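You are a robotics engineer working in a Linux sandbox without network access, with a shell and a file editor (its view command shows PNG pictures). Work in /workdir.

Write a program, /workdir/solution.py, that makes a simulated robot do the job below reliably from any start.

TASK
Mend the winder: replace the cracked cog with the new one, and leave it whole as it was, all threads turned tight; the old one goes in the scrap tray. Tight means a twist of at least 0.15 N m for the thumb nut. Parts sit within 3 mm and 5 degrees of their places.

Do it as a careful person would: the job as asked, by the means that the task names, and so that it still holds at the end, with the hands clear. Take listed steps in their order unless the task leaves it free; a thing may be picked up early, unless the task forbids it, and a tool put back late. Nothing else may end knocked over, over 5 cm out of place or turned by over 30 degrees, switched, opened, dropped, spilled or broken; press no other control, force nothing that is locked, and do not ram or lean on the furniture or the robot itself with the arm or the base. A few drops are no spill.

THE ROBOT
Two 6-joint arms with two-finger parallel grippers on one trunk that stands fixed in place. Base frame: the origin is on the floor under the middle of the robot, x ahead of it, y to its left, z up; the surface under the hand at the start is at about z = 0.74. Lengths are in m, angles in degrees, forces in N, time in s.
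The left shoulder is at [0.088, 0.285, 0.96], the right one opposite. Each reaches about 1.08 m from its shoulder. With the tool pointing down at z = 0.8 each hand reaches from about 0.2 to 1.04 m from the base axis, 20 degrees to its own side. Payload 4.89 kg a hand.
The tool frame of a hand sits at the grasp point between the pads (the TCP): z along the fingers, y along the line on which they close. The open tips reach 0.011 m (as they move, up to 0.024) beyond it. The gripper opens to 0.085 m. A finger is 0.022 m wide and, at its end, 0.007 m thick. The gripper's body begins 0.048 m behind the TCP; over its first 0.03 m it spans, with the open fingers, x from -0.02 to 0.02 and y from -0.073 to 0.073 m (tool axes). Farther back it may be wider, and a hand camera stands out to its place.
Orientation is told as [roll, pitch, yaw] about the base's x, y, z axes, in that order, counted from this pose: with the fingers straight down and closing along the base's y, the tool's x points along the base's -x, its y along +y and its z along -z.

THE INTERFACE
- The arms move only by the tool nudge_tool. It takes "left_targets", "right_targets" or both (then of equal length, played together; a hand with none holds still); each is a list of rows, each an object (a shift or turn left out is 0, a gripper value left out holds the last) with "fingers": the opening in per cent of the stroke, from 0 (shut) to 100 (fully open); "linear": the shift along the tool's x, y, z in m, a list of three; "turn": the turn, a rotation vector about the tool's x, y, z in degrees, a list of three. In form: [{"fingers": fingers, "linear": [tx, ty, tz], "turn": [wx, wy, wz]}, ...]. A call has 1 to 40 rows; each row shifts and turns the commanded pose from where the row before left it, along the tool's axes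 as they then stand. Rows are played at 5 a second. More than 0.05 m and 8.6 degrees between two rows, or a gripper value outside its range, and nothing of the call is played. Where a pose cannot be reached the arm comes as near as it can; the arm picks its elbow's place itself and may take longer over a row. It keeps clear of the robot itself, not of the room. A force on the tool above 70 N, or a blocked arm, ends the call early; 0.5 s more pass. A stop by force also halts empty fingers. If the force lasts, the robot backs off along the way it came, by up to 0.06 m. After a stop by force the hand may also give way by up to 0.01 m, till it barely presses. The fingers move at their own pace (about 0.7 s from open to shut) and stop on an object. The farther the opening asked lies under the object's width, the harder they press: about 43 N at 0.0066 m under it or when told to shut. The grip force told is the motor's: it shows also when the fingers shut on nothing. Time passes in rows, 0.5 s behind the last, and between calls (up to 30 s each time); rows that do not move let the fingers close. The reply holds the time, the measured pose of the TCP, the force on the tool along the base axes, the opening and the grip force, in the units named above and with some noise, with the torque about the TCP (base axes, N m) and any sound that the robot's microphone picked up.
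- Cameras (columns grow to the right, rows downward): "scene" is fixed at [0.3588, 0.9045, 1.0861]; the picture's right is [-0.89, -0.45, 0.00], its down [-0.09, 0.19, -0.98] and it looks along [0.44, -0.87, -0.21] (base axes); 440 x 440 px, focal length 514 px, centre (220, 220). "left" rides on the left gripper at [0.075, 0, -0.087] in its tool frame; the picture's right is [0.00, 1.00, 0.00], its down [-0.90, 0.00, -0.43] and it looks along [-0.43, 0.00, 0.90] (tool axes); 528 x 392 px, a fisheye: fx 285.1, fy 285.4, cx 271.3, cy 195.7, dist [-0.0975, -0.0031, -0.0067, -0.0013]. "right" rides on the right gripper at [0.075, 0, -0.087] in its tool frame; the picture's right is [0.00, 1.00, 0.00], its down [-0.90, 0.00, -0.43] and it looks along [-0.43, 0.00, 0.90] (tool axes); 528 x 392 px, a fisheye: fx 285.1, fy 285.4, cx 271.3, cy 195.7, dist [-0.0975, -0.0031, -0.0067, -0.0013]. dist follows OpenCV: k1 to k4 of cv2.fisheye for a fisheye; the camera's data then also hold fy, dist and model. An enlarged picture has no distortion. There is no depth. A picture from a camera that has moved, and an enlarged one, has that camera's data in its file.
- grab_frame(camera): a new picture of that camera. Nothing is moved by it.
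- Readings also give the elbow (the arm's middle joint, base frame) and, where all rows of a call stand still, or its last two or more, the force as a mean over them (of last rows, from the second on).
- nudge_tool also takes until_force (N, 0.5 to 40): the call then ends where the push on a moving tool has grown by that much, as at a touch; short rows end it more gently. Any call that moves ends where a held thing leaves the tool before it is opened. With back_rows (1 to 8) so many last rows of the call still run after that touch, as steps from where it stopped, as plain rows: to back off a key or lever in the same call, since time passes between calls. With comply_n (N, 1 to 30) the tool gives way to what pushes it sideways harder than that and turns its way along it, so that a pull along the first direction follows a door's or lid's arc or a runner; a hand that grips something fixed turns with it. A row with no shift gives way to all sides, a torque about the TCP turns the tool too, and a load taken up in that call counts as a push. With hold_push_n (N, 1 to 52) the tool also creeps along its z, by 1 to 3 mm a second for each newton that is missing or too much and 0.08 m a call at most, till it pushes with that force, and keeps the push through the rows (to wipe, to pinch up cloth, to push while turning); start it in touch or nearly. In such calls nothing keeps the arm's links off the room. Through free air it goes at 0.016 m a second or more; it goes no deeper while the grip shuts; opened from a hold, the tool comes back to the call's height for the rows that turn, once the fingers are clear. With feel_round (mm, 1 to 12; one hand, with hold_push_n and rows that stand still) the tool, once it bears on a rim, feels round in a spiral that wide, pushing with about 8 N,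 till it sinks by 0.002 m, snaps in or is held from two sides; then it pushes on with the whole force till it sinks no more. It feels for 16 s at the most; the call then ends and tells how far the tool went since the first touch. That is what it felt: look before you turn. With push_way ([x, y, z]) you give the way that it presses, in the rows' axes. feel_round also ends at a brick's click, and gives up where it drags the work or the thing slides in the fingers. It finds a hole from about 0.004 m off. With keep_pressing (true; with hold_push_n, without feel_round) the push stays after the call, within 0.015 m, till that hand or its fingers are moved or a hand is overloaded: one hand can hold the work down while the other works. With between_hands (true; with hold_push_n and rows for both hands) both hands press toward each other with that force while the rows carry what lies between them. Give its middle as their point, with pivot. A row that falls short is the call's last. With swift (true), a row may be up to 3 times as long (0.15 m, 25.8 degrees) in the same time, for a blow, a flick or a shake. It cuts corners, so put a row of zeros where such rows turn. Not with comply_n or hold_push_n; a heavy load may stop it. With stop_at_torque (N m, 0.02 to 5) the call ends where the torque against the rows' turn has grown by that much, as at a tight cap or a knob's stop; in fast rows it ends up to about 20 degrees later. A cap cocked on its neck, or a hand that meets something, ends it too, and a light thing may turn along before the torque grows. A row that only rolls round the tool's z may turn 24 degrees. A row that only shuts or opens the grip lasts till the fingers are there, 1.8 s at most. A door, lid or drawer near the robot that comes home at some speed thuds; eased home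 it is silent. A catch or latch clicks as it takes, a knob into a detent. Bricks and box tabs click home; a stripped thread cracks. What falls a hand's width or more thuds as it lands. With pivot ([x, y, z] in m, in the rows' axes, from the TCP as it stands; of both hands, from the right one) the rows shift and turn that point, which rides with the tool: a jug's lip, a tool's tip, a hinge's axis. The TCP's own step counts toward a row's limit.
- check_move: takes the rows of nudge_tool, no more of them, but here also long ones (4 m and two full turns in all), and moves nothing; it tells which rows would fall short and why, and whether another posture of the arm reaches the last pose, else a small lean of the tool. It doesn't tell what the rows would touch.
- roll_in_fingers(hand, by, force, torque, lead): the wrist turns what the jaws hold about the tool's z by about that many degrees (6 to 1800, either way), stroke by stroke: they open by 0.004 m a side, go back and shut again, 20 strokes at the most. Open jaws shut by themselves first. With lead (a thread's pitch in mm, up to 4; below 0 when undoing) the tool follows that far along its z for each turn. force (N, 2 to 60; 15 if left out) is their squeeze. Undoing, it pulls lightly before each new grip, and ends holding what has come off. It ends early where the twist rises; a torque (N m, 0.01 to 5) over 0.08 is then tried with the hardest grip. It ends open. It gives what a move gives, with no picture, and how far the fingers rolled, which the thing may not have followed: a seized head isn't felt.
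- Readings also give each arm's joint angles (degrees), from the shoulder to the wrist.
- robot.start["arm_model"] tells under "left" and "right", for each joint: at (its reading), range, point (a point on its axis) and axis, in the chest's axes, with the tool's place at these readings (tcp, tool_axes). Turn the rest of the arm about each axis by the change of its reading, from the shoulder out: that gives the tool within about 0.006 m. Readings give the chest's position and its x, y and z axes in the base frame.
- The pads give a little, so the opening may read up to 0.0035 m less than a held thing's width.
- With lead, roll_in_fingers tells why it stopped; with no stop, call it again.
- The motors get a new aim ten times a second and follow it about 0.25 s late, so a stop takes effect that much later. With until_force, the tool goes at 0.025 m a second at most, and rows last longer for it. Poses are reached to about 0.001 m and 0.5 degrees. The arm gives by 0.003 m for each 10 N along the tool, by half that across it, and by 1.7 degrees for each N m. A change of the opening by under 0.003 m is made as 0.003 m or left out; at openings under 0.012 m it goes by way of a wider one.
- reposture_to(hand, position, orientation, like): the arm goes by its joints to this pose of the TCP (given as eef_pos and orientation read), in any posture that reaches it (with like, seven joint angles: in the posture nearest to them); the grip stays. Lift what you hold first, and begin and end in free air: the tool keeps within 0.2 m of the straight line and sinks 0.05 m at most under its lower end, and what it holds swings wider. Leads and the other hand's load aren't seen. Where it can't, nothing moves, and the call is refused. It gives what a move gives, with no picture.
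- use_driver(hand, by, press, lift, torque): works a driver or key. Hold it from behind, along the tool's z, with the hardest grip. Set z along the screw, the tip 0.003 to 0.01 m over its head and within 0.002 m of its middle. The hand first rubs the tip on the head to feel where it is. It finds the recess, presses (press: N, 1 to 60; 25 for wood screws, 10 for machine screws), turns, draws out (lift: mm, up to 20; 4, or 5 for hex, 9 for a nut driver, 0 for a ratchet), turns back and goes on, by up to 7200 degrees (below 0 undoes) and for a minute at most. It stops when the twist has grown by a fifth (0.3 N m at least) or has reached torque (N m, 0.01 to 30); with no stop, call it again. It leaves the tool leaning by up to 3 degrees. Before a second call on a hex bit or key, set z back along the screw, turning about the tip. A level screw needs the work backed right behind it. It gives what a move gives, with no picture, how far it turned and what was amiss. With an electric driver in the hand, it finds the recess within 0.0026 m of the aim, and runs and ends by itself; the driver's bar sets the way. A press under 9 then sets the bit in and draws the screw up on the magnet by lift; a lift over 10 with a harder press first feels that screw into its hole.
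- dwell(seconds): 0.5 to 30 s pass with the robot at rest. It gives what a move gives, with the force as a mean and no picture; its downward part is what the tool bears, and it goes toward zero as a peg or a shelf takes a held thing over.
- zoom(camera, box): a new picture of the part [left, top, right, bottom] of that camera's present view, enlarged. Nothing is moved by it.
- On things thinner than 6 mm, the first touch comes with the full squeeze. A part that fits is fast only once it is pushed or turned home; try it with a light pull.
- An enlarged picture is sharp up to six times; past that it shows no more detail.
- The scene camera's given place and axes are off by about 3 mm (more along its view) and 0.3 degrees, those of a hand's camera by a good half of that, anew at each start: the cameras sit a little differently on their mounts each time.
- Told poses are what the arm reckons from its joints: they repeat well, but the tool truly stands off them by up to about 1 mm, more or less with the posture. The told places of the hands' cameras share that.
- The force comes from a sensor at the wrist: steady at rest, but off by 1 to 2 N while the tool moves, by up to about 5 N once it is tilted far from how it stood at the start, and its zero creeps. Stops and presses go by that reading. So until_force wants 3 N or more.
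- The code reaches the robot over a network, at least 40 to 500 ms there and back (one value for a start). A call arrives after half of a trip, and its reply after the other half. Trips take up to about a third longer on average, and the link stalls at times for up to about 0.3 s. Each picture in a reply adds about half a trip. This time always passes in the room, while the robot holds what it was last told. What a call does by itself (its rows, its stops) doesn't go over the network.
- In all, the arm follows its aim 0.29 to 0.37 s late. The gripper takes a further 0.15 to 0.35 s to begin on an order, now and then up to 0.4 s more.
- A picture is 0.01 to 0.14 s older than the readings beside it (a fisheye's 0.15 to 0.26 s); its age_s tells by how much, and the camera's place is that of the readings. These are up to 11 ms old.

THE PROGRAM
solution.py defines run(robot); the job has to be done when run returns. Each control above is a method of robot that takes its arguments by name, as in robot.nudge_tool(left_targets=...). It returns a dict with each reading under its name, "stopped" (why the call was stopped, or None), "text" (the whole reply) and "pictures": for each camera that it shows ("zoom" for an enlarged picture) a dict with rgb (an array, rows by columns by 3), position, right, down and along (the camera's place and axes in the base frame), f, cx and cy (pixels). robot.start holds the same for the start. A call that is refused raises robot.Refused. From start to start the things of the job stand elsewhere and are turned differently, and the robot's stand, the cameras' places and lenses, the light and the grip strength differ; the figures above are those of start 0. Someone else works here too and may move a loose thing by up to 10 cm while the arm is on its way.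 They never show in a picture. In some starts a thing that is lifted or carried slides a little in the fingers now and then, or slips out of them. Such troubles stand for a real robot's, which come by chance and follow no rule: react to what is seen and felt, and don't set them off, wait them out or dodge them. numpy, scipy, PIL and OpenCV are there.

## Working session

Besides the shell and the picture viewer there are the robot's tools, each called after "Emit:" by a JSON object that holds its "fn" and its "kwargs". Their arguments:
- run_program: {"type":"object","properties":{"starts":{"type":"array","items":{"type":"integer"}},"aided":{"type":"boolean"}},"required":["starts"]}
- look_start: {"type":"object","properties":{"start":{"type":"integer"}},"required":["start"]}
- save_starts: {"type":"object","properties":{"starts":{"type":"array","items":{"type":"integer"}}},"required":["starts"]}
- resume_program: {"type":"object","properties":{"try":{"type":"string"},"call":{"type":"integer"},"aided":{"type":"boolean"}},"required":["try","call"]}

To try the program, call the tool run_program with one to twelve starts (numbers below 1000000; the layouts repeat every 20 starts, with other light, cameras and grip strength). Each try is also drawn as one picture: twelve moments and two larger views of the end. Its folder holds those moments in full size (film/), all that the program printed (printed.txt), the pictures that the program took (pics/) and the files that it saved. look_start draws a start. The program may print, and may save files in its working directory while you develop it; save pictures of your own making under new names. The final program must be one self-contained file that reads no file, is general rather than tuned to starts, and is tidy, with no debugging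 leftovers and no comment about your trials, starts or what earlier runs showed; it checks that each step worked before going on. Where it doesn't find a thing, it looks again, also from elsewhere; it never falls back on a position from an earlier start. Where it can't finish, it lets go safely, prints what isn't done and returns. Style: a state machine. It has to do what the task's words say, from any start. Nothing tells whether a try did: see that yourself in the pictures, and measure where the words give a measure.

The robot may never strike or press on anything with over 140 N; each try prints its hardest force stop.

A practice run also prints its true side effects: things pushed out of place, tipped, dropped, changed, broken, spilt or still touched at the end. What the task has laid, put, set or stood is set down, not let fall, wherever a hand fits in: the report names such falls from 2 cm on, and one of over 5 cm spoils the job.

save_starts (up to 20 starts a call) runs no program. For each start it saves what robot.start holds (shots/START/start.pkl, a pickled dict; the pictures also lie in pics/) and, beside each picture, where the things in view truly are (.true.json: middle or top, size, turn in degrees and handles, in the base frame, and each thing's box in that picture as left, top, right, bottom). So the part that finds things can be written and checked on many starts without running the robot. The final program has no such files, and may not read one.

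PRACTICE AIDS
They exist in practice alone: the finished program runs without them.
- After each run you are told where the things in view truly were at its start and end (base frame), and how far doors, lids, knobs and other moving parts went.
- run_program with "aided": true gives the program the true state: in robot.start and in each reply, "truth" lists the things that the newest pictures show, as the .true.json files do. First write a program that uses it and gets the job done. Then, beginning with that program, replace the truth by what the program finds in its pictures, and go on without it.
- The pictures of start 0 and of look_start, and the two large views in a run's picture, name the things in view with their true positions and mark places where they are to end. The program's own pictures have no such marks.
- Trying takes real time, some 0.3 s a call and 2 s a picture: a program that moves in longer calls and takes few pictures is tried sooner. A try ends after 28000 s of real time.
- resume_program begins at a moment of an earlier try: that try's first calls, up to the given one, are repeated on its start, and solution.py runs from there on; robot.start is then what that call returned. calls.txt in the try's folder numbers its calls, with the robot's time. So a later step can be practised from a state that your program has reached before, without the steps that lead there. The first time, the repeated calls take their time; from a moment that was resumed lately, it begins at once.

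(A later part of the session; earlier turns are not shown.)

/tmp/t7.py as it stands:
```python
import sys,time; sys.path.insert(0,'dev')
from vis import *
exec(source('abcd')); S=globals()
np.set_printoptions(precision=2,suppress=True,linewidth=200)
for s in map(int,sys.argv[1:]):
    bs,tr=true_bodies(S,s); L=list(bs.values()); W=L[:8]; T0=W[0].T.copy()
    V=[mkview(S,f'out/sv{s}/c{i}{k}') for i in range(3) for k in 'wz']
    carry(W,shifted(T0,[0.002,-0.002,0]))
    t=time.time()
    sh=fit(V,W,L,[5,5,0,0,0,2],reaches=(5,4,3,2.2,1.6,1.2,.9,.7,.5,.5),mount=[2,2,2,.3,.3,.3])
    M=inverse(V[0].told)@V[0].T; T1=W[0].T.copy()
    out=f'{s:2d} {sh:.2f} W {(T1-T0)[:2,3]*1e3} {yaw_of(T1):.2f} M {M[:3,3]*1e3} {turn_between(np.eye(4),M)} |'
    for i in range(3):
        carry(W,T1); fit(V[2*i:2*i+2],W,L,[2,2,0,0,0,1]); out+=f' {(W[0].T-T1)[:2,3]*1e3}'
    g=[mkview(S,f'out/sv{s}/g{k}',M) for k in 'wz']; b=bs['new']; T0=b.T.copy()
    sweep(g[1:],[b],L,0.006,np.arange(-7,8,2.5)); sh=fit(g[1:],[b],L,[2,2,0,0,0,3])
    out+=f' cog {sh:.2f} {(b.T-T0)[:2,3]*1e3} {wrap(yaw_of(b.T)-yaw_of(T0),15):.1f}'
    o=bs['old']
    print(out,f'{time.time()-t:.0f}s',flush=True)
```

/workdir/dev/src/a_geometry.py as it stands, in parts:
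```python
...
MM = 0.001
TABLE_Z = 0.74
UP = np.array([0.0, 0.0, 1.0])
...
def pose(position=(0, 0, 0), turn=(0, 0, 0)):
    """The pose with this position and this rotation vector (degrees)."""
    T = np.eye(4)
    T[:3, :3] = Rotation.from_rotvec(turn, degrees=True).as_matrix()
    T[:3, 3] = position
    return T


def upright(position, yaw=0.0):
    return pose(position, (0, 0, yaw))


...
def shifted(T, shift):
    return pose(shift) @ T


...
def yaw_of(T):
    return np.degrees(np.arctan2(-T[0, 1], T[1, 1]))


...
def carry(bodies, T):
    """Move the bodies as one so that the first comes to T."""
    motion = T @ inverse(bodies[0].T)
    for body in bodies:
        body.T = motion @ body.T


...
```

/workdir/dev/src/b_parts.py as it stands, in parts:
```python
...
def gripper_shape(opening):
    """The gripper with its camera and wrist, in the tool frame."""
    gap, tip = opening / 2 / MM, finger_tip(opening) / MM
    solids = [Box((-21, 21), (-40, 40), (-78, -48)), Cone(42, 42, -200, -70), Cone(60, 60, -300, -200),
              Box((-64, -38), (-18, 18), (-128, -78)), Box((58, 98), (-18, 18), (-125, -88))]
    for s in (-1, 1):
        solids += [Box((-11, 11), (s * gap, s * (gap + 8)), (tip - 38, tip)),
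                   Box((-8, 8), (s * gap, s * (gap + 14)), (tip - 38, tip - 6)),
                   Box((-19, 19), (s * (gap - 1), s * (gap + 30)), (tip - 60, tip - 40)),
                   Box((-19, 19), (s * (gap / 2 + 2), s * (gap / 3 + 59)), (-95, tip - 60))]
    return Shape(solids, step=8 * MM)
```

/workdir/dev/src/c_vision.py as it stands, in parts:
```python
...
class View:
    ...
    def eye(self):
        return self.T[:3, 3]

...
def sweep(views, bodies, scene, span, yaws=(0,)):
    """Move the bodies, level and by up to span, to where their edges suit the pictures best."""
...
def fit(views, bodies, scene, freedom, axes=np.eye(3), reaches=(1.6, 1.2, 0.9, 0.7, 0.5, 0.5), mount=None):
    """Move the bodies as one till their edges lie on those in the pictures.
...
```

View /tmp/m.png

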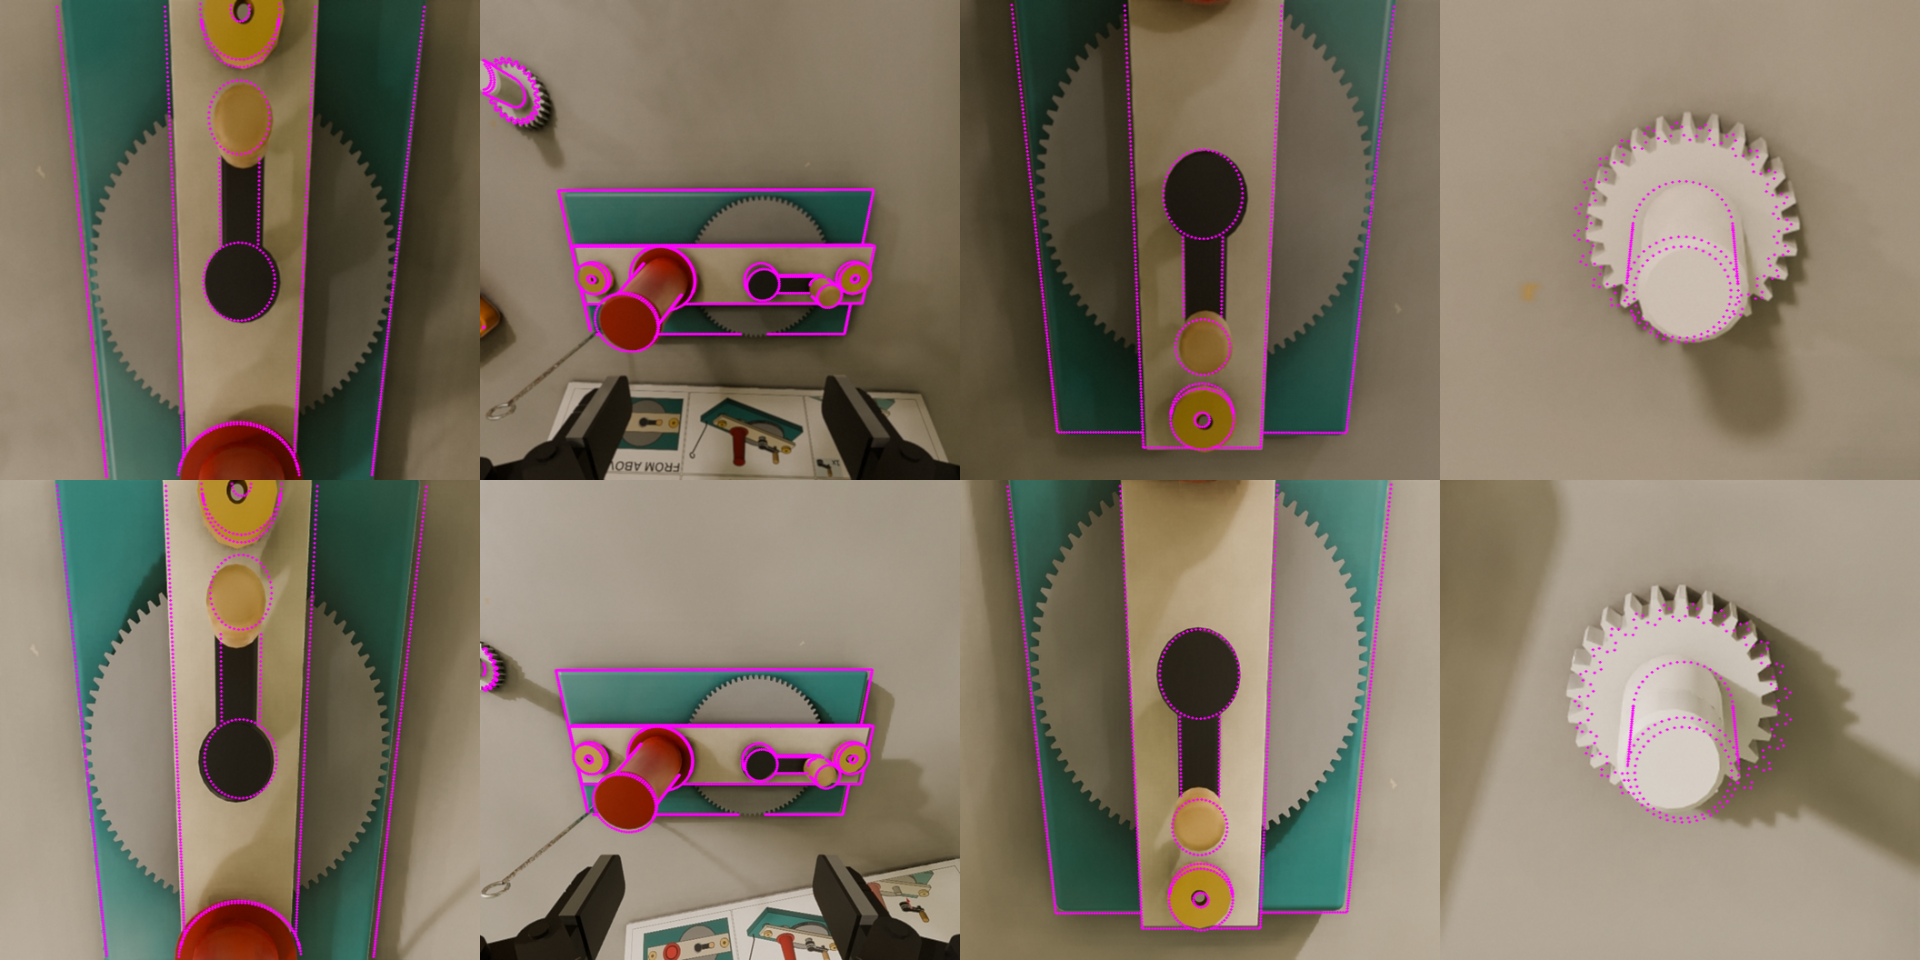

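```bash
cd /workdir; sed -i 's/Box((58, 98), (-18, 18), (-125, -88))/Box((58, 98), (-18, 18), (-125, -95))/' dev/src/a_geometry.py dev/src/b_parts.py
cat >> dev/src/c_vision.py <<'E'
def calibrate(pairs, bodies):
    """Fit the bodies and the camera's mount together to pairs of pictures taken from several sides."""
    rows, places, start = [], [], bodies[0].T
    for pair in pairs:
        carry(bodies, start)
        sweep(pair, bodies, bodies, 9 * MM, (-0.7, 0, 0.7))
        fit(pair, bodies, bodies, [3, 3, 2, 0, 0, 1], reaches=(2, 1.5, 1.2, 1, 0.8))
        rows.append(np.hstack([np.eye(3)[:, :2], -pair[0].T[:3, :3]]))
        places.append(bodies[0].position - TABLE_Z * UP)
    x, y, *offset = np.linalg.lstsq(np.vstack(rows), np.concatenate(places), rcond=None)[0]
    carry(bodies, upright((x, y, TABLE_Z), yaw_of(bodies[0].T)))
    views = [view for pair in pairs for view in pair]
    for view in views:
        view.T = view.T @ pose(offset)
    return fit(views, bodies, bodies, [3, 3, 0, 0, 0, 1], reaches=(2, 1.6, 1.3, 1, 0.8, 0.6, 0.5, 0.5),
               mount=[2, 2, 2, 0.3, 0.3, 0.3])


E
python3 - <<'E'
s=open('/tmp/t7.py').read()
s=s.replace("sh=fit(V,W,L,[5,5,0,0,0,2],reaches=(5,4,3,2.2,1.6,1.2,.9,.7,.5,.5),mount=[2,2,2,.3,.3,.3])","sh=calibrate([V[0:2],V[2:4],V[4:6]],W)")
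s=s.replace("carry(W,shifted(T0,[0.002,-0.002,0]))","carry(W,shifted(T0,[0.003,-0.003,0])@pose(turn=(0,0,.7)))")
open('/tmp/t7.py','w').write(s)
E
export OMP_NUM_THREADS=1; (python3 /tmp/t7.py $(seq 0 9) > /tmp/a.txt 2>&1 & python3 /tmp/t7.py $(seq 10 19) > /tmp/b.txt 2>&1; wait); cat /tmp/a.txt /tmp/b.txt
```

```text
 0 0.69 W [0.24 0.72] 0.04 M [-0.32  0.44 -1.51] [ 0.06 -0.13 -0.13] | [ 0.01 -0.03] [-0.06 -0.09] [0.04 0.02] cog 0.92 [0.23 0.79] 0.0 6s
 1 0.78 W [-1.32  0.38] -0.14 M [ 0.57  0.65 -2.34] [-0.04  0.01  0.01] | [-0.01  0.04] [0.03 0.06] [-0.   -0.03] cog 0.89 [-0.98  0.5 ] 0.1 5s
 2 0.75 W [ 0.2  -0.35] 0.02 M [ 2.62 -0.31  0.93] [-0.11 -0.21 -0.09] | [ 0.01 -0.  ] [-0.02 -0.03] [0.02 0.04] cog 0.89 [-0.14 -0.06] 0.2 6s
 3 0.69 W [0.16 1.03] -0.30 M [0.31 0.08 0.17] [ 0.09 -0.32  0.22] | [-0.03 -0.06] [-0.03 -0.08] [0.06 0.05] cog 0.90 [0.04 0.75] 0.2 5s
 4 0.75 W [-0.44 -0.09] 0.04 M [ 0.81  0.81 -3.67] [-0.11  0.14 -0.16] | [-0.    0.03] [0.05 0.07] [ 0.   -0.05] cog 0.95 [-0.54 -0.58] -0.2 6s
 5 0.76 W [-0.21  0.37] -0.17 M [ 0.55 -0.89  0.61] [-0.09 -0.06  0.07] | [ 0.02 -0.04] [-0.09 -0.08] [0.03 0.2 ] cog 0.93 [ 0.53 -0.02] 0.4 6s
 6 0.74 W [-0.57 -0.76] -0.25 M [ 1.52 -1.13 -0.72] [-0.11 -0.09  0.12] | [ 0.02 -0.02] [-0.04  0.01] [0.01 0.01] cog 0.95 [-0.48 -1.12] -0.1 6s
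 7 0.71 W [-0.21  0.62] -0.01 M [ 1.95 -2.6  -6.03] [-0.23 -0.27 -0.06] | [-0.02  0.01] [0.08 0.16] [-0.01 -0.07] cog 0.91 [0.36 0.87] 0.1 5s
 8 0.76 W [0.09 0.57] -0.05 M [ 0.25 -0.37  0.48] [ 0.03 -0.09 -0.1 ] | [ 0.01 -0.04] [-0.07 -0.12] [0.03 0.12] cog 0.88 [-0.21  0.84] -0.3 7s
 9 0.74 W [-0.47 -0.5 ] -0.37 M [-1.13 -1.18 -1.2 ] [-0.08 -0.36  0.23] | [-0.01 -0.1 ] [-0.02  0.02] [0.02 0.02] cog 0.92 [ 0.12 -0.84] -0.6 5s
10 0.76 W [ 0.3  -0.28] -0.25 M [-0.91 -0.34 -0.03] [-0.03 -0.27  0.04] | [-0.01 -0.01] [0.01 0.01] [ 0.01 -0.01] cog 0.95 [ 0.08 -0.62] -0.0 6s
11 0.74 W [-0.03  0.05] -0.11 M [ 1.19 -0.16 -0.64] [-0.26 -0.04  0.04] | [-0.01  0.01] [-0.03 -0.06] [0.04 0.07] cog 0.95 [0.2  0.01] 0.4 6s
12 0.70 W [-1.04 -0.8 ] -0.04 M [0.15 1.18 0.78] [-0.09 -0.15  0.04] | [-0.02  0.02] [0.01 0.08] [ 0.04 -0.05] cog 0.90 [-0.59 -0.31] -0.3 6s
13 0.74 W [-0.75 -0.3 ] 0.05 M [0.98 0.99 0.1 ] [-0.09 -0.24 -0.14] | [-0.   -0.02] [-0.03 -0.07] [0.07 0.07] cog 0.93 [-0.16 -0.25] 0.3 6s
14 0.72 W [-0.17 -0.74] -0.10 M [2.14 0.66 2.24] [ 0.02 -0.23 -0.01] | [ 0.01 -0.02] [-0.08 -0.09] [0.03 0.11] cog 0.95 [-0.02 -0.67] 0.3 5s
15 0.72 W [ 0.46 -0.47] 0.04 M [-0.55  0.83 -4.13] [-0.04 -0.27 -0.03] | [ 0.02 -0.01] [-0.02 -0.01] [0.01 0.02] cog 0.96 [0.35 0.03] -0.1 5s
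16 0.75 W [0.76 0.61] 0.03 M [-2.18 -0.41 -1.71] [ 0.1  -0.19 -0.12] | [ 0. -0.] [-0.   -0.04] [-0.02  0.02] cog 0.93 [0.67 0.24] 0.5 6s
17 0.75 W [-0.55 -1.08] -0.17 M [ 0.17  1.54 -0.99] [ 0.05 -0.18  0.09] | [ 0.01 -0.02] [-0.04 -0.03] [0.03 0.04] cog 0.89 [-1.02 -0.82] 0.2 7s
18 0.72 W [0.56 0.49] -0.01 M [-0.48  1.53  3.42] [-0.03 -0.22 -0.09] | [-0. -0.] [-0.03 -0.03] [0.02 0.03] cog 0.94 [ 0.67 -0.43] 0.2 5s
19 0.75 W [ 0.13 -1.18] -0.40 M [ 1.72 -1.62 -1.93] [-0.14 -0.26  0.23] | [ 0.01 -0.02] [-0.05  0.01] [0.03 0.03] cog 0.93 [-0.18 -1.52] 0.0 5s
```

```bash
cd /workdir; for d in 012 013 014 015; do echo == $d; ls runs/${d}_start1 | head -20 | tr '\n' ' '; done; echo; cat runs/013_start1/log.txt runs/013_start1/printed.txt 2>/dev/null | cut -c1-230 | tail -120
```

```text
== 012
calls.txt e0.json e0.png e2.json e2.png e3.json e3.png e4.json e4.png e5.json e5.png e6.json e6.png e7.json e7.png film film.png log.txt pics printed.txt == 013
calls.txt film film.png log.txt pics printed.txt solution.py == 014
calls.txt film film.png log.txt n0.json n0.png n1.json n1.png pics printed.txt solution.py x.json x.png == 015
calls.txt film film.png lat.npy log.txt pics printed.txt solution.py 
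a [-0.8  0.1  0.2] [0.1 0.  0.1] [1.0, -0.6, 0.1] [-17.5, 24.5, 0.0, 116.5, 141.1, 90.1, -17.4] 
t0.04x10 [-0.9  0.4 -0.2] [-0.6  0.1  0.1] [1.5, -0.7, 0.6] [-17.8, 24.5, 0.0, 116.3, 140.6, 89.5, -17.8] 
t0.04x10 [-0.9  0.3 -0.1] [-0.6  0.1  0.1] [0.8, -0.8, 0.2] [-17.8, 24.5, 0.0, 116.3, 140.6, 89.5, -17.8] 
t0.04x10 [-0.9  0.3 -0.1] [-1.  -0.1  0.1] [0.4, -0.7, 0.5] [-18.1, 24.5, 0.0, 116.5, 140.7, 89.0, -18.0] 
t0.04x10 [-0.9  0.5 -0. ] [-1.7  0.1  0.1] [0.5, -1.0, 0.5] [-18.4, 24.5, 0.0, 116.3, 140.1, 88.4, -18.3] 
t-0.04x10 [-0.9  0.3 -0. ] [-1.  -0.1  0.1] [0.3, -1.4, 0.3] [-18.1, 24.5, 0.0, 116.5, 140.7, 89.0, -18.0] 
t-0.04x10 [-0.9  0.4 -0. ] [-1.  -0.1  0.1] [0.3, -1.0, 0.8] [-18.1, 24.5, 0.0, 116.5, 140.7, 89.0, -18.0] 
t-0.04x10 [-0.9  0.3 -0. ] [-0.6  0.1  0.1] [-0.2, -1.1, 0.6] [-17.8, 24.5, 0.0, 116.3, 140.6, 89.5, -17.8] 
t-0.04x10 [-0.9  0.1 -0. ] [ 0.1 -0.1  0.1] [0.2, -1.1, -0.1] [-17.6, 24.5, 0.0, 116.6, 141.2, 90.0, -17.5] 
fine7 [0.  0.9 0.1] [0.2 0.  0.1] [0.1, -0.4, 0.7] [-17.6, 24.6, 0.0, 116.4, 141.1, 90.0, -17.5] 
fine7 [-0.4  0.8  0.4] [ 0.2 -0.   0.1] [0.8, -0.8, -0.1] [-17.6, 24.6, 0.0, 116.4, 141.1, 90.0, -17.5] 
fine7 [-0.2  0.2  0.3] [0.2 0.  0.1] [-0.2, -0.7, -0.5] [-17.4, 24.8, 0.0, 115.9, 140.9, 90.0, -17.3] 
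fine7 [-0.4 -0.1  0.4] [0.2 0.  0.1] [-0.4, 0.0, -0.2] [-17.5, 27.9, 0.0, 117.1, 145.2, 90.0, -17.4] 
touch [-0.6  0.3  0. ] [0.2 0.  0.1] [-0.3, -1.2, 0.4] [-17.5, 29.0, 0.0, 117.3, 146.5, 90.0, -17.4] stopped in row 7 (left hand): 
fine7 [-0.1  0.7 -0.1] [0.1 0.1 0.1] [0.5, -0.6, -0.9] [-17.5, 28.0, 0.0, 117.1, 145.2, 90.0, -17.4] 
touch [-0.3  0.4  0. ] [0.1 0.1 0.1] [0.6, -0.8, 0.4] [-17.5, 29.1, 0.0, 117.2, 146.4, 90.0, -17.4] stopped in row 7 (left hand): 
fine0 [ 0.1  0.2 -0.1] [0.1 0.  0.1] [-0.4, -0.5, -0.1] [-17.5, 28.0, 0.0, 117.1, 145.3, 90.0, -17.4] 
touch [-0.   0.2  0. ] [0.1 0.1 0.1] [-0.3, -1.3, 1.4] [-17.5, 29.1, 0.0, 117.3, 146.4, 90.0, -17.4] stopped in row 7 (left hand): 
fine0 [0.  0.1 0.3] [0.1 0.  0.1] [0.0, 0.0, -0.7] [-17.5, 27.9, 0.0, 117.2, 145.3, 90.0, -17.4] 
touch [0. 0. 0.] [0.1 0.1 0.1] [0.3, -0.3, 0.7] [-17.5, 29.0, 0.0, 117.3, 146.5, 90.0, -17.4] stopped in row 6 (left hand): 
fine0 [-0.1 -0.2 -0.4] [0.1 0.1 0.1] [-0.6, -0.5, -1.6] [-17.5, 28.0, 0.0, 117.2, 145.4, 90.0, -17.4] 
touch [0.5 0.3 0. ] [0.1 0.1 0.1] [0.0, -0.9, 0.8] [-17.5, 29.1, 0.0, 117.2, 146.4, 90.0, -17.4] stopped in row 7 (left hand): 
up [ 0.   0.9 -0.1] [0.1 0.  0.1] [-0.2, -0.4, -0.7] [-17.6, 24.6, 0.0, 116.5, 141.3, 90.0, -17.5] 
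dx [-0.5  0.9 -0. ] [0.1 0.1 0.1] [-0.1, -1.0, 0.5] [-17.6, 24.6, 0.0, 116.5, 141.2, 90.0, -17.5] 
dx [-0.7  0.9 -0. ] [0.1 0.1 0.1] [0.1, -0.4, 0.2] [-17.6, 24.6, 0.0, 116.5, 141.2, 90.0, -17.5] 
dx [ 0.7  0.2 -0.1] [0.1 0.1 0.1] [0.5, -1.1, 0.1] [-17.5, 24.7, 0.0, 116.2, 141.1, 90.0, -17.4] 
dx [ 0.5  0.2 -0. ] [0.1 0.1 0.1] [0.5, -0.7, 0.1] [-17.5, 24.7, 0.0, 116.2, 141.1, 90.0, -17.4] 
dx [ 0.3  0.2 -0.1] [0.1 0.1 0.1] [0.4, -0.7, 0.4] [-17.5, 24.7, 0.0, 116.2, 141.1, 90.0, -17.4] 
dx [ 0.1  0.2 -0.1] [0.1 0.1 0.1] [0.7, -0.6, 0.2] [-17.5, 24.7, 0.0, 116.2, 141.1, 90.0, -17.4] 
dx [-0.1  0.2 -0.1] [0.1 0.1 0.1] [0.3, -0.7, 0.5] [-17.5, 24.7, 0.0, 116.2, 141.1, 90.0, -17.4] 
dx [-0.3  0.2 -0.1] [0.1 0.1 0.1] [0.9, -0.8, 0.2] [-17.5, 24.7, 0.0, 116.2, 141.1, 90.0, -17.4] 
dx [0.3 0.8 0.1] [0.1 0.1 0.1] [0.1, -0.6, 0.3] [-17.5, 24.8, 0.0, 116.1, 141.0, 90.0, -17.4] 
dx [0.1 0.7 0.2] [0.1 0.1 0.1] [0.0, -1.0, 0.2] [-17.5, 24.8, 0.0, 116.1, 141.0, 90.0, -17.4] 
dx [-0.1  0.7  0.1] [0.1 0.1 0.1] [-0.2, -0.4, 0.2] [-17.5, 24.8, 0.0, 116.1, 141.0, 90.0, -17.4] 
dx [-0.3  0.8  0.2] [0.1 0.1 0.1] [0.2, -0.6, 0.7] [-17.5, 24.8, 0.0, 116.1, 141.0, 90.0, -17.4] 
```

```bash
cd /workdir; cat runs/014_start1/log.txt | grep -v '^ *$' | cut -c1-215 | sed 's/\[0.[0-9], -\?0.[0-9], -\?[0-9.]*\] F/F/' | awk 'NR<22 || NR>40' | head -120; cat dev/e10.py | head -60
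```

```text
grip t 355.4 pos [0.5412, -0.0129, 0.7843] F [0.2, 0.0, 1.0] M [0.05, 0.04, 0.0] w 0.0175 40.4 stop None
touch t 360.3 pos [0.6528, 0.1111, 0.8351] F [0.8, -0.8, 2.3] M [0.09, 0.15, 0.02] w 0.0175 40.8 stop stopped in row 5 (left hand): the force on the tool changed by as much as was asked; the command
feel t 366.8 pos [0.6513, 0.1126, 0.8079] [-0.1, -0.1, 0.0] F [1.1, -0.4, 1.2] M [0.04, 0.13, 0.01] w 0.0175 41.0 stop stopped in row 3 (left hand): it sank and bears again, or is held from two sides; the commanded 
    the left tool went since the first touch: [-0.0015, 0.0013, -0.027] | stopped in row 3 (left hand): it sank and bears again, or is held from two sides; the commanded pose is now the measured one
   T large gear [0.651, 0.19, 0.785] yaw -90.0 tilt 0 [0.764, 0.806] 
   T cog [0.652, 0.112, 0.785] yaw -110.0 tilt 0 [0.764, 0.806] 
grip t 377.8 pos [0.6498, 0.4601, 0.7631] F [0.6, -0.1, 0.6] M [0.1, 0.09, 0.02] w 0.048 40.4 stop None
touch t 384.8 pos [0.6518, 0.1576, 0.8276] F [0.1, 0.1, -0.4] M [0.08, 0.03, 0.01] w 0.048 40.4 stop stopped in row 5 (left hand): the force on the tool changed by as much as was asked; the command
feel t 389.6 pos [0.6515, 0.1579, 0.7991] F [0.1, -1.2, 1.4] M [0.11, 0.07, 0.05] w 0.048 40.2 stop stopped in row 3 (left hand): it sank and bears again, or is held from two sides; the commanded 
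    the left tool went since the first touch: [-0.0005, 0.0003, -0.0165] | stopped in row 3 (left hand): it sank and bears again, or is held from two sides; the commanded pose is now the measured one
   T large gear [0.651, 0.19, 0.785] yaw -90.0 tilt 0 [0.764, 0.806] 
   T cog [0.652, 0.112, 0.785] yaw -110.0 tilt 0 [0.764, 0.806] 
   T gear cover [0.652, 0.16, 0.78] yaw -90.0 tilt 0 [0.776, 0.785] 
grip t 402.0 pos [0.5424, 0.1219, 0.7641] [-0.2, 0.4, 0.0] F [0.8, -0.6, 0.3] M [0.1, 0.09, -0.01] w 0.0232 40.9 stop None
nut touch t 417.9 pos [0.6514, 0.0535, 0.8169] F [0.5, 0.2, 2.1] M [-0.01, 0.07, 0.02] w 0.0232 40.8 stop stopped in row 8 (left hand): the force on the tool changed by as much as was asked; the com
   T thumb nut [0.542, 0.2, 0.745] yaw 5.0 tilt 0 [0.74, 0.749] 
   T thumb nut [0.652, 0.052, 0.798] yaw 112.0 tilt 1 [0.793, 0.803] 
stroke 0 t 421.6 pos [0.6513, 0.0531, 0.8148] F [0.0, -0.4, -2.5] M [0.03, 0.1, 0.02] w 0.0232 40.3 stop None
   T thumb nut [0.542, 0.2, 0.745] yaw 5.0 tilt 0 [0.74, 0.749] 
   T thumb nut [0.652, 0.053, 0.795] yaw -67.0 tilt 0 [0.791, 0.8] 
stroke 1 t 431.1 pos [0.6516, 0.054, 0.8159] [-0.1, 0.2, -89.7] F [-1.5, 2.5, 0.4] M [0.0, 0.08, 0.03] w 0.0232 40.4 stop None
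   T thumb nut [0.652, 0.053, 0.79] yaw -3.0 tilt 0 [0.785, 0.794] 
still t 542.5 pos [0.6506, 0.0536, 0.8104] F [1.0, 0.8, 1.4] M [-0.05, 0.11, 0.04] w 0.0232 40.8 stop None
grip t 552.7 pos [0.5423, 0.2002, 0.765] [-0.3, -0.3, 0.0] F [0.9, -0.5, 1.3] M [0.09, 0.13, 0.01] w 0.0248 40.3 stop None
nut touch t 563.2 pos [0.6529, 0.2653, 0.818] [-0.2, 0.1, 89.9] F [1.0, -0.4, 1.0] M [0.07, 0.13, 0.01] w 0.0248 40.7 stop stopped in row 7 (left hand): the force on the tool changed by as much as was asked; the com
   T thumb nut [0.654, 0.264, 0.798] yaw 95.0 tilt 2 [0.793, 0.803] 
   T thumb nut [0.652, 0.053, 0.79] yaw -3.0 tilt 0 [0.785, 0.794] 
stroke 0 t 566.9 pos [0.6526, 0.265, 0.8178] F [0.1, -0.3, 3.6] M [0.08, 0.06, 0.0] w 0.0248 40.3 stop None
   T thumb nut [0.653, 0.266, 0.798] yaw -85.0 tilt 1 [0.793, 0.803] 
   T thumb nut [0.652, 0.053, 0.79] yaw -3.0 tilt 0 [0.785, 0.794] 
stroke 1 t 576.0 pos [0.6524, 0.265, 0.8165] F [1.3, -0.2, 0.8] M [0.03, 0.18, 0.0] w 0.0253 40.6 stop None
   T thumb nut [0.653, 0.263, 0.8] yaw 99.0 tilt 9 [0.793, 0.807] 
   T thumb nut [0.652, 0.053, 0.79] yaw -3.0 tilt 0 [0.785, 0.794] 
stroke 2 t 585.7 pos [0.6503, 0.2647, 0.8166] [-0.6, -0.1, -90.0] F [-8.1, -2.2, 2.1] M [0.05, 0.36, 0.03] w 0.0095 40.8 stop None
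   T thumb nut [0.651, 0.276, 0.798] yaw -89.0 tilt 89 [0.781, 0.815] 
   T thumb nut [0.652, 0.055, 0.79] yaw -4.0 tilt 0 [0.785, 0.794] 
stroke 3 t 595.8 pos [0.6528, 0.2647, 0.8162] F [1.4, -0.2, 1.1] M [0.02, 0.2, 0.0] w 0.0127 40.6 stop None
stroke 4 t 605.5 pos [0.6528, 0.2655, 0.8162] F [-0.2, -0.9, 3.9] M [0.12, 0.14, 0.01] w 0.0 33.0 stop None
stroke 5 t 615.1 pos [0.6525, 0.2651, 0.8163] F [0.2, 1.0, 3.9] M [-0.04, 0.08, 0.0] w 0.0 32.7 stop None
stroke 6 t 624.5 pos [0.6531, 0.2658, 0.816] F [0.7, 0.6, 6.0] M [0.0, 0.15, 0.01] w 0.0 32.8 stop None
stroke 7 t 634.3 pos [0.6521, 0.2652, 0.8162] F [-0.3, 0.6, 7.1] M [0.07, 0.07, 0.03] w 0.0 33.3 stop None
stroke 8 t 644.0 pos [0.6525, 0.2655, 0.8162] F [0.4, 1.4, 10.0] M [0.08, 0.21, 0.0] w 0.0 33.2 stop None
stroke 9 t 654.4 pos [0.6533, 0.2655, 0.8162] [-0.1, -0.1, -90.3] F [-2.3, 2.2, 9.0] M [0.02, 0.11, 0.01] w 0.0 31.2 stop None
stroke 10 t 664.8 pos [0.6539, 0.2668, 0.8127] F [3.6, 3.9, 2.5] M [0.11, -0.01, 0.03] w 0.0055 40.0 stop None
stroke 11 t 681.0 pos [0.6532, 0.2659, 0.8121] F [-1.2, 2.4, 0.7] M [0.14, 0.1, 0.04] w 0.0055 39.2 stop None
   T thumb nut [0.618, 0.318, 0.745] yaw 113.0 tilt 0 [0.74, 0.75] 
   T thumb nut [0.652, 0.055, 0.79] yaw -3.0 tilt 0 [0.785, 0.794] 
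stroke 12 t 696.2 pos [0.6533, 0.2656, 0.812] F [2.4, 1.0, 2.2] M [0.07, 0.03, 0.02] w 0.0055 39.1 stop None
   T thumb nut [0.618, 0.318, 0.745] yaw 113.0 tilt 0 [0.74, 0.75] 
   T thumb nut [0.652, 0.055, 0.79] yaw -3.0 tilt 0 [0.785, 0.794] 
stroke 13 t 712.0 pos [0.6534, 0.2658, 0.811] [-0.1, 0.2, -89.7] F [1.2, 4.2, 1.0] M [-0.03, 0.18, 0.04] w 0.0055 39.5 stop None
   T thumb nut [0.618, 0.318, 0.745] yaw 113.0 tilt 0 [0.74, 0.75] 
   T thumb nut [0.652, 0.055, 0.79] yaw -3.0 tilt 0 [0.785, 0.794] 
stroke 14 t 727.7 pos [0.6533, 0.2655, 0.8108] [-0.1, 0.3, -89.8] F [0.3, 3.6, 2.9] M [-0.01, 0.13, 0.05] w 0.0055 39.6 stop None
   T thumb nut [0.618, 0.318, 0.745] yaw 113.0 tilt 0 [0.74, 0.75] 
   T thumb nut [0.652, 0.055, 0.79] yaw -3.0 tilt 0 [0.785, 0.794] 
stroke 15 t 743.7 pos [0.6535, 0.2654, 0.8097] [-0.1, 0.2, -89.9] F [3.1, 1.6, 0.3] M [0.07, 0.1, 0.03] w 0.0055 40.2 stop None
   T thumb nut [0.618, 0.318, 0.745] yaw 113.0 tilt 0 [0.74, 0.75] 
   T thumb nut [0.652, 0.055, 0.79] yaw -3.0 tilt 0 [0.785, 0.794] 
still t 750.6 pos [0.6533, 0.265, 0.8094] F [1.2, 0.6, 0.7] M [-0.08, 0.17, 0.0] w 0.036 0.0 stop None
grip t 761.9 pos [0.5106, 0.28, 0.8058] F [0.8, 1.1, 1.5] M [-0.14, 0.12, 0.01] w 0.0345 41.2 stop None
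push t 777.0 pos [0.6529, 0.1127, 0.872] F [0.5, 0.0, -0.2] M [0.01, 0.06, 0.01] w 0.0345 41.4 stop None
push t 778.1 pos [0.6528, 0.1127, 0.8708] F [1.3, 0.1, 0.3] M [0.0, 0.19, 0.0] w 0.0345 40.6 stop None
push t 779.2 pos [0.6527, 0.1128, 0.8685] F [0.7, 0.2, 0.3] M [-0.01, 0.16, 0.01] w 0.0345 40.5 stop None
push t 780.3 pos [0.6526, 0.1128, 0.8664] F [0.6, 0.3, 0.5] M [-0.01, 0.15, 0.03] w 0.0345 41.0 stop None
push t 781.3 pos [0.6526, 0.113, 0.864] F [0.9, 0.2, 0.8] M [-0.01, 0.14, 0.02] w 0.0345 41.0 stop None
push t 782.4 pos [0.6527, 0.113, 0.8619] F [0.6, 0.0, 0.7] M [0.02, 0.09, 0.01] w 0.0345 40.8 stop None
push t 783.5 pos [0.6526, 0.1128, 0.8597] F [0.7, 0.2, 0.9] M [-0.02, 0.1, 0.01] w 0.0345 40.9 stop None
push t 784.5 pos [0.6527, 0.1128, 0.8596] F [0.5, 0.2, 3.8] M [-0.01, 0.11, 0.02] w 0.0345 40.5 stop None
push t 785.6 pos [0.6527, 0.1128, 0.8596] F [-0.2, 0.5, 8.3] M [0.0, 0.14, 0.02] w 0.0345 40.9 stop None
push t 786.6 pos [0.6529, 0.1127, 0.8596] F [-0.8, 0.9, 12.0] M [0.02, 0.24, 0.01] w 0.0345 40.7 stop None
push t 787.7 pos [0.653, 0.1127, 0.8595] F [-2.2, 1.2, 16.7] M [0.08, 0.28, 0.0] w 0.0345 40.7 stop None
push t 788.8 pos [0.6531, 0.1127, 0.8595] F [-3.1, 1.7, 21.2] M [0.08, 0.28, 0.01] w 0.0345 41.0 stop None
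   T yarn core [0.654, 0.112, 0.841] yaw -90.0 tilt 1 [0.794, 0.889] 
   T gear cover [0.653, 0.161, 0.78] yaw -91.0 tilt 0 [0.776, 0.785] 
   T yarn core [0.653, 0.112, 0.841] yaw -90.0 tilt 0 [0.794, 0.889] 
grip t 803.6 pos [0.5314, 0.3813, 0.767] [-0.1, 0.0, -89.8] F [1.1, -0.3, 0.5] M [0.05, 0.17, 0.01] w 0.026 41.1 stop None
push t 818.6 pos [0.6534, 0.1912, 0.8333] [-0.1, -0.1, -89.9] F [0.9, 0.1, 0.4] M [-0.02, 0.13, 0.0] w 0.026 40.7 stop None
push t 819.7 pos [0.6534, 0.1912, 0.8329] [-0.1, -0.1, -89.9] F [0.3, 0.0, 3.7] M [0.05, 0.18, 0.02] w 0.026 40.8 stop None
push t 820.8 pos [0.6535, 0.1911, 0.8329] [-0.1, 0.0, -89.9] F [-0.8, 0.2, 7.7] M [0.09, 0.2, 0.02] w 0.026 40.8 stop None
push t 821.8 pos [0.6535, 0.1911, 0.8328] [-0.1, 0.0, -89.8] F [-2.1, 0.4, 12.0] M [0.12, 0.25, 0.03] w 0.026 40.8 stop None
push t 822.9 pos [0.6537, 0.1906, 0.8326] [-0.1, -0.1, -89.9] F [-0.5, -1.7, 15.2] M [0.0, 0.37, 0.04] w 0.026 41.0 stop None
push t 824.0 pos [0.6538, 0.1905, 0.8321] [-0.1, -0.2, -89.9] F [-1.5, -2.1, 19.1] M [0.05, 0.39, 0.02] w 0.026 40.6 stop None
push t 825.0 pos [0.6529, 0.1918, 0.8235] [-0.1, -0.1, -89.9] F [-1.3, 1.5, 2.9] M [0.04, 0.04, 0.01] w 0.026 41.1 stop None
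push t 826.1 pos [0.6531, 0.192, 0.8226] [-0.1, 0.0, -89.8] F [-3.9, 3.3, 8.4] M [0.04, 0.07, 0.01] w 0.026 39.8 stop None
push t 827.2 pos [0.6531, 0.192, 0.8222] [-0.1, 0.0, -89.9] F [-4.8, 3.9, 12.6] M [0.02, 0.13, 0.01] w 0.026 40.7 stop None
push t 828.2 pos [0.6532, 0.1916, 0.8219] [-0.1, 0.0, -89.9] F [-5.4, 3.5, 15.2] M [0.08, 0.15, 0.0] w 0.026 40.8 stop None
push t 829.3 pos [0.6532, 0.1916, 0.8214] [-0.1, -0.1, -89.9] F [-6.6, 4.4, 19.5] M [-0.01, 0.13, 0.01] w 0.026 40.5 stop None
    heard: snap
push t 830.4 pos [0.6528, 0.1917, 0.8209] [-0.1, 0.0, -89.9] F [-7.5, 4.5, 22.0] M [0.04, 0.17, -0.01] w 0.026 41.3 stop None
   T crank [0.652, 0.208, 0.82] yaw -87.0 tilt 2 [0.795, 0.845] 
   T gear cover [0.653, 0.161, 0.78] yaw -91.0 tilt 0 [0.776, 0.785] 
   T crank [0.652, 0.209, 0.819] yaw -87.0 tilt 0 [0.795, 0.843] 
def run(robot):
    L=Arm(robot,'left')
    def o(tag):
        r=L.last; eR=Rot.from_matrix(ori2R(r['left_orientation'])@L.R.T).as_rotvec(degrees=True)
        print(tag,np.round((np.array(r['left_eef_pos'])-L.p)*1e3,1),np.round(eR,1),r['left_force'],r['left_joint angles'],extra(r)[:30])
    L.go([0.6,0.45,0.8],yawR(0),fingers=0); o('a')
    for i in range(4):
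        L.play([{'turn':[0.04,0,0]}]*10); o('t0.04x10')
    for i in range(4):
        L.play([{'turn':[-0.04,0,0]}]*10); o('t-0.04x10')
    for i in range(3):
        k=fine(L,[0.6+0.001*i,0.45,0.8]); o(f'fine{k}')
    for i in range(5):
        L.go([0.6,0.45,0.772]);  k=fine(L,[0.6,0.45,0.772]); o(f'fine{k}')
        L.go([*L.p[:2],0.75],step=0.002,until_force=6); o('touch')
    L.go([0.6,0.45,0.8]); o('up')
    for i in range(12):
        L.go(L.p+[0.0002,0,0]); o('dx')
```

```bash
cd /workdir; grep -l "left the tool" runs/01*/log.txt runs/01*/printed.txt runs/01*/calls.txt 2>/dev/null; for s in 0 1 2 3 4 5 6 7; do echo == $s; cat runs/010_start$s/log.txt runs/010_start$s/printed.txt 2>/dev/null| grep -v "^   T" | grep -v "stroke\|pull" | cut -c1-170 | sed 's/M \[[^]]*\]//' | awk '/ w 0.00[0-9]* | w 0.0 |left the/ {print prev; print; n++} {prev=$0} n>2{exit}'; done; cat dev/e8.py | head -50
```

```text
runs/010_start0/log.txt
runs/010_start7/log.txt
== 0
crank 0 0 held 1.6 d [ -1.6  29.9 -37.9] tilt 71 yaw -91.0 w 0.0259 heard: pop
crank 0 1 held 2.5 d [-68.1  32.3 -91.2] tilt 91 yaw -90.0 w 0.0 stopped in row 1 (left hand): the held thing left the tool; the commanded pose is now the measured one
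== 1
== 2
== 3
== 4
== 5
== 6
== 7
crank 4 3 held 5.4 d [ 0.7  0.7 -0.3] tilt 0 yaw -88.0 w 0.026 
crank 5 3 held 5.6 d [ 31.  -50.6 -82.6] tilt 89 yaw -36.0 w 0.0 stopped in row 3 (left hand): the held thing left the tool; the commanded pose is now the measured one
def run(robot):
    L=Arm(robot,'left'); Rr=Arm(robot,'right')
    c=np.array(truth(robot.start,'gear cover')[0]['centre'])*[1,1,0]
    Rr.go([0.5,-0.45,1.05])
    P=lambda x,y,z: c+[x,y,z]
    def pic(n):
        r=robot.grab_frame(camera='left'); save(n,r['pictures']['left']); return r
    L.go(P(0,0.03,0.95),yawR(-90),fingers=60)
    def err(): return np.round((np.array(L.last['left_eef_pos'])-L.p)*1e3,1).tolist(), L.last['left_orientation']
    print('e',err())
    for ax in range(3):
        out=[]
        for s in [1]*5+[-1]*5:
            d=np.zeros(3); d[ax]=s*0.0003; L.go(L.p+d); out.append(err()[0][ax])
        print(ax,out)
    for i in range(3):
        L.play([{}]*3); print('wait',err())
    def move(name,src,zg,yaw,op,dst,lift,drop):
        L.go([*src[:2],max(L.p[2],zg+0.06)]); L.go(L.p,yawR(yaw),fingers=op); L.go([*src[:2],zg],step=0.03); settle(L,[*src[:2],zg]); L.grip(0)
        put(name,dst,lift,drop,op)
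    def put(name,dst,lift,drop,op):
        z=L.p[2]
        L.go(L.p+[0,0,lift],step=0.01); L.go([*dst[:2],L.p[2]]); L.go([*dst[:2],z-drop+0.004],step=0.02)
        L.go(L.p-[0,0,0.012],step=0.002,until_force=4); L.grip(op); L.go([*L.p[:2],0.9]); tprint(pic('x'),[name])
    move('crank',P(0,0.03,0),0.822,-90,60,P(-0.12,0.22,0),0.02,0.055)
    move('yarn core',P(0,-0.048,0),0.86,0,80,P(-0.14,0.12,0),0.02,0.054)
    for k,(y,py) in enumerate([(0.1065,0.04),(-0.1065,-0.04)]):
        L.go(P(0,y,0.88),yawR(-90),fingers=45)
        L.go(P(0,y,0.8095),step=0.02); settle(L,P(0,y,0.8095))
        for s in range(18):
            rows=[{'fingers':0}]+[{'turn':[0,0,-22.5],'linear':[0,0,-0.0000625]}]*8
            r=L.play(rows); L.R=yawR(90); L.p=L.p+[0,0,0.0005]
            if s<3 or s>9: L.show(f'stroke {s}')
            if s>=10:
                p=L.p.copy()
                r=L.go(p+[0,0,0.004],step=0.001,until_force=4); L.show(' pull'); print(extra(r)[:60])
                tprint(pic('x'),['thumb nut'])
                if not r['stopped']: break
                L.go(p,yawR(90))
            L.play([{'fingers':42}]+[{'turn':[0,0,22.5]}]*8); L.R=yawR(-90)
        L.go(L.p+[0,0,0.005]); L.go(L.p,yawR(0))
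        put('thumb nut',P(-0.11,py,0),0.001,L.p[2]-0.7645,45)
    move('gear cover',P(0,-0.002,0),0.798,-90,80,P(0,0.3,0),0.04,0.036)
    tr=np.array(truth(robot.start,'scrap tray')[0]['centre'])
    move('cracked cog',P(0,-0.048,0),0.808,0,45,tr,0.04,0.02)
```

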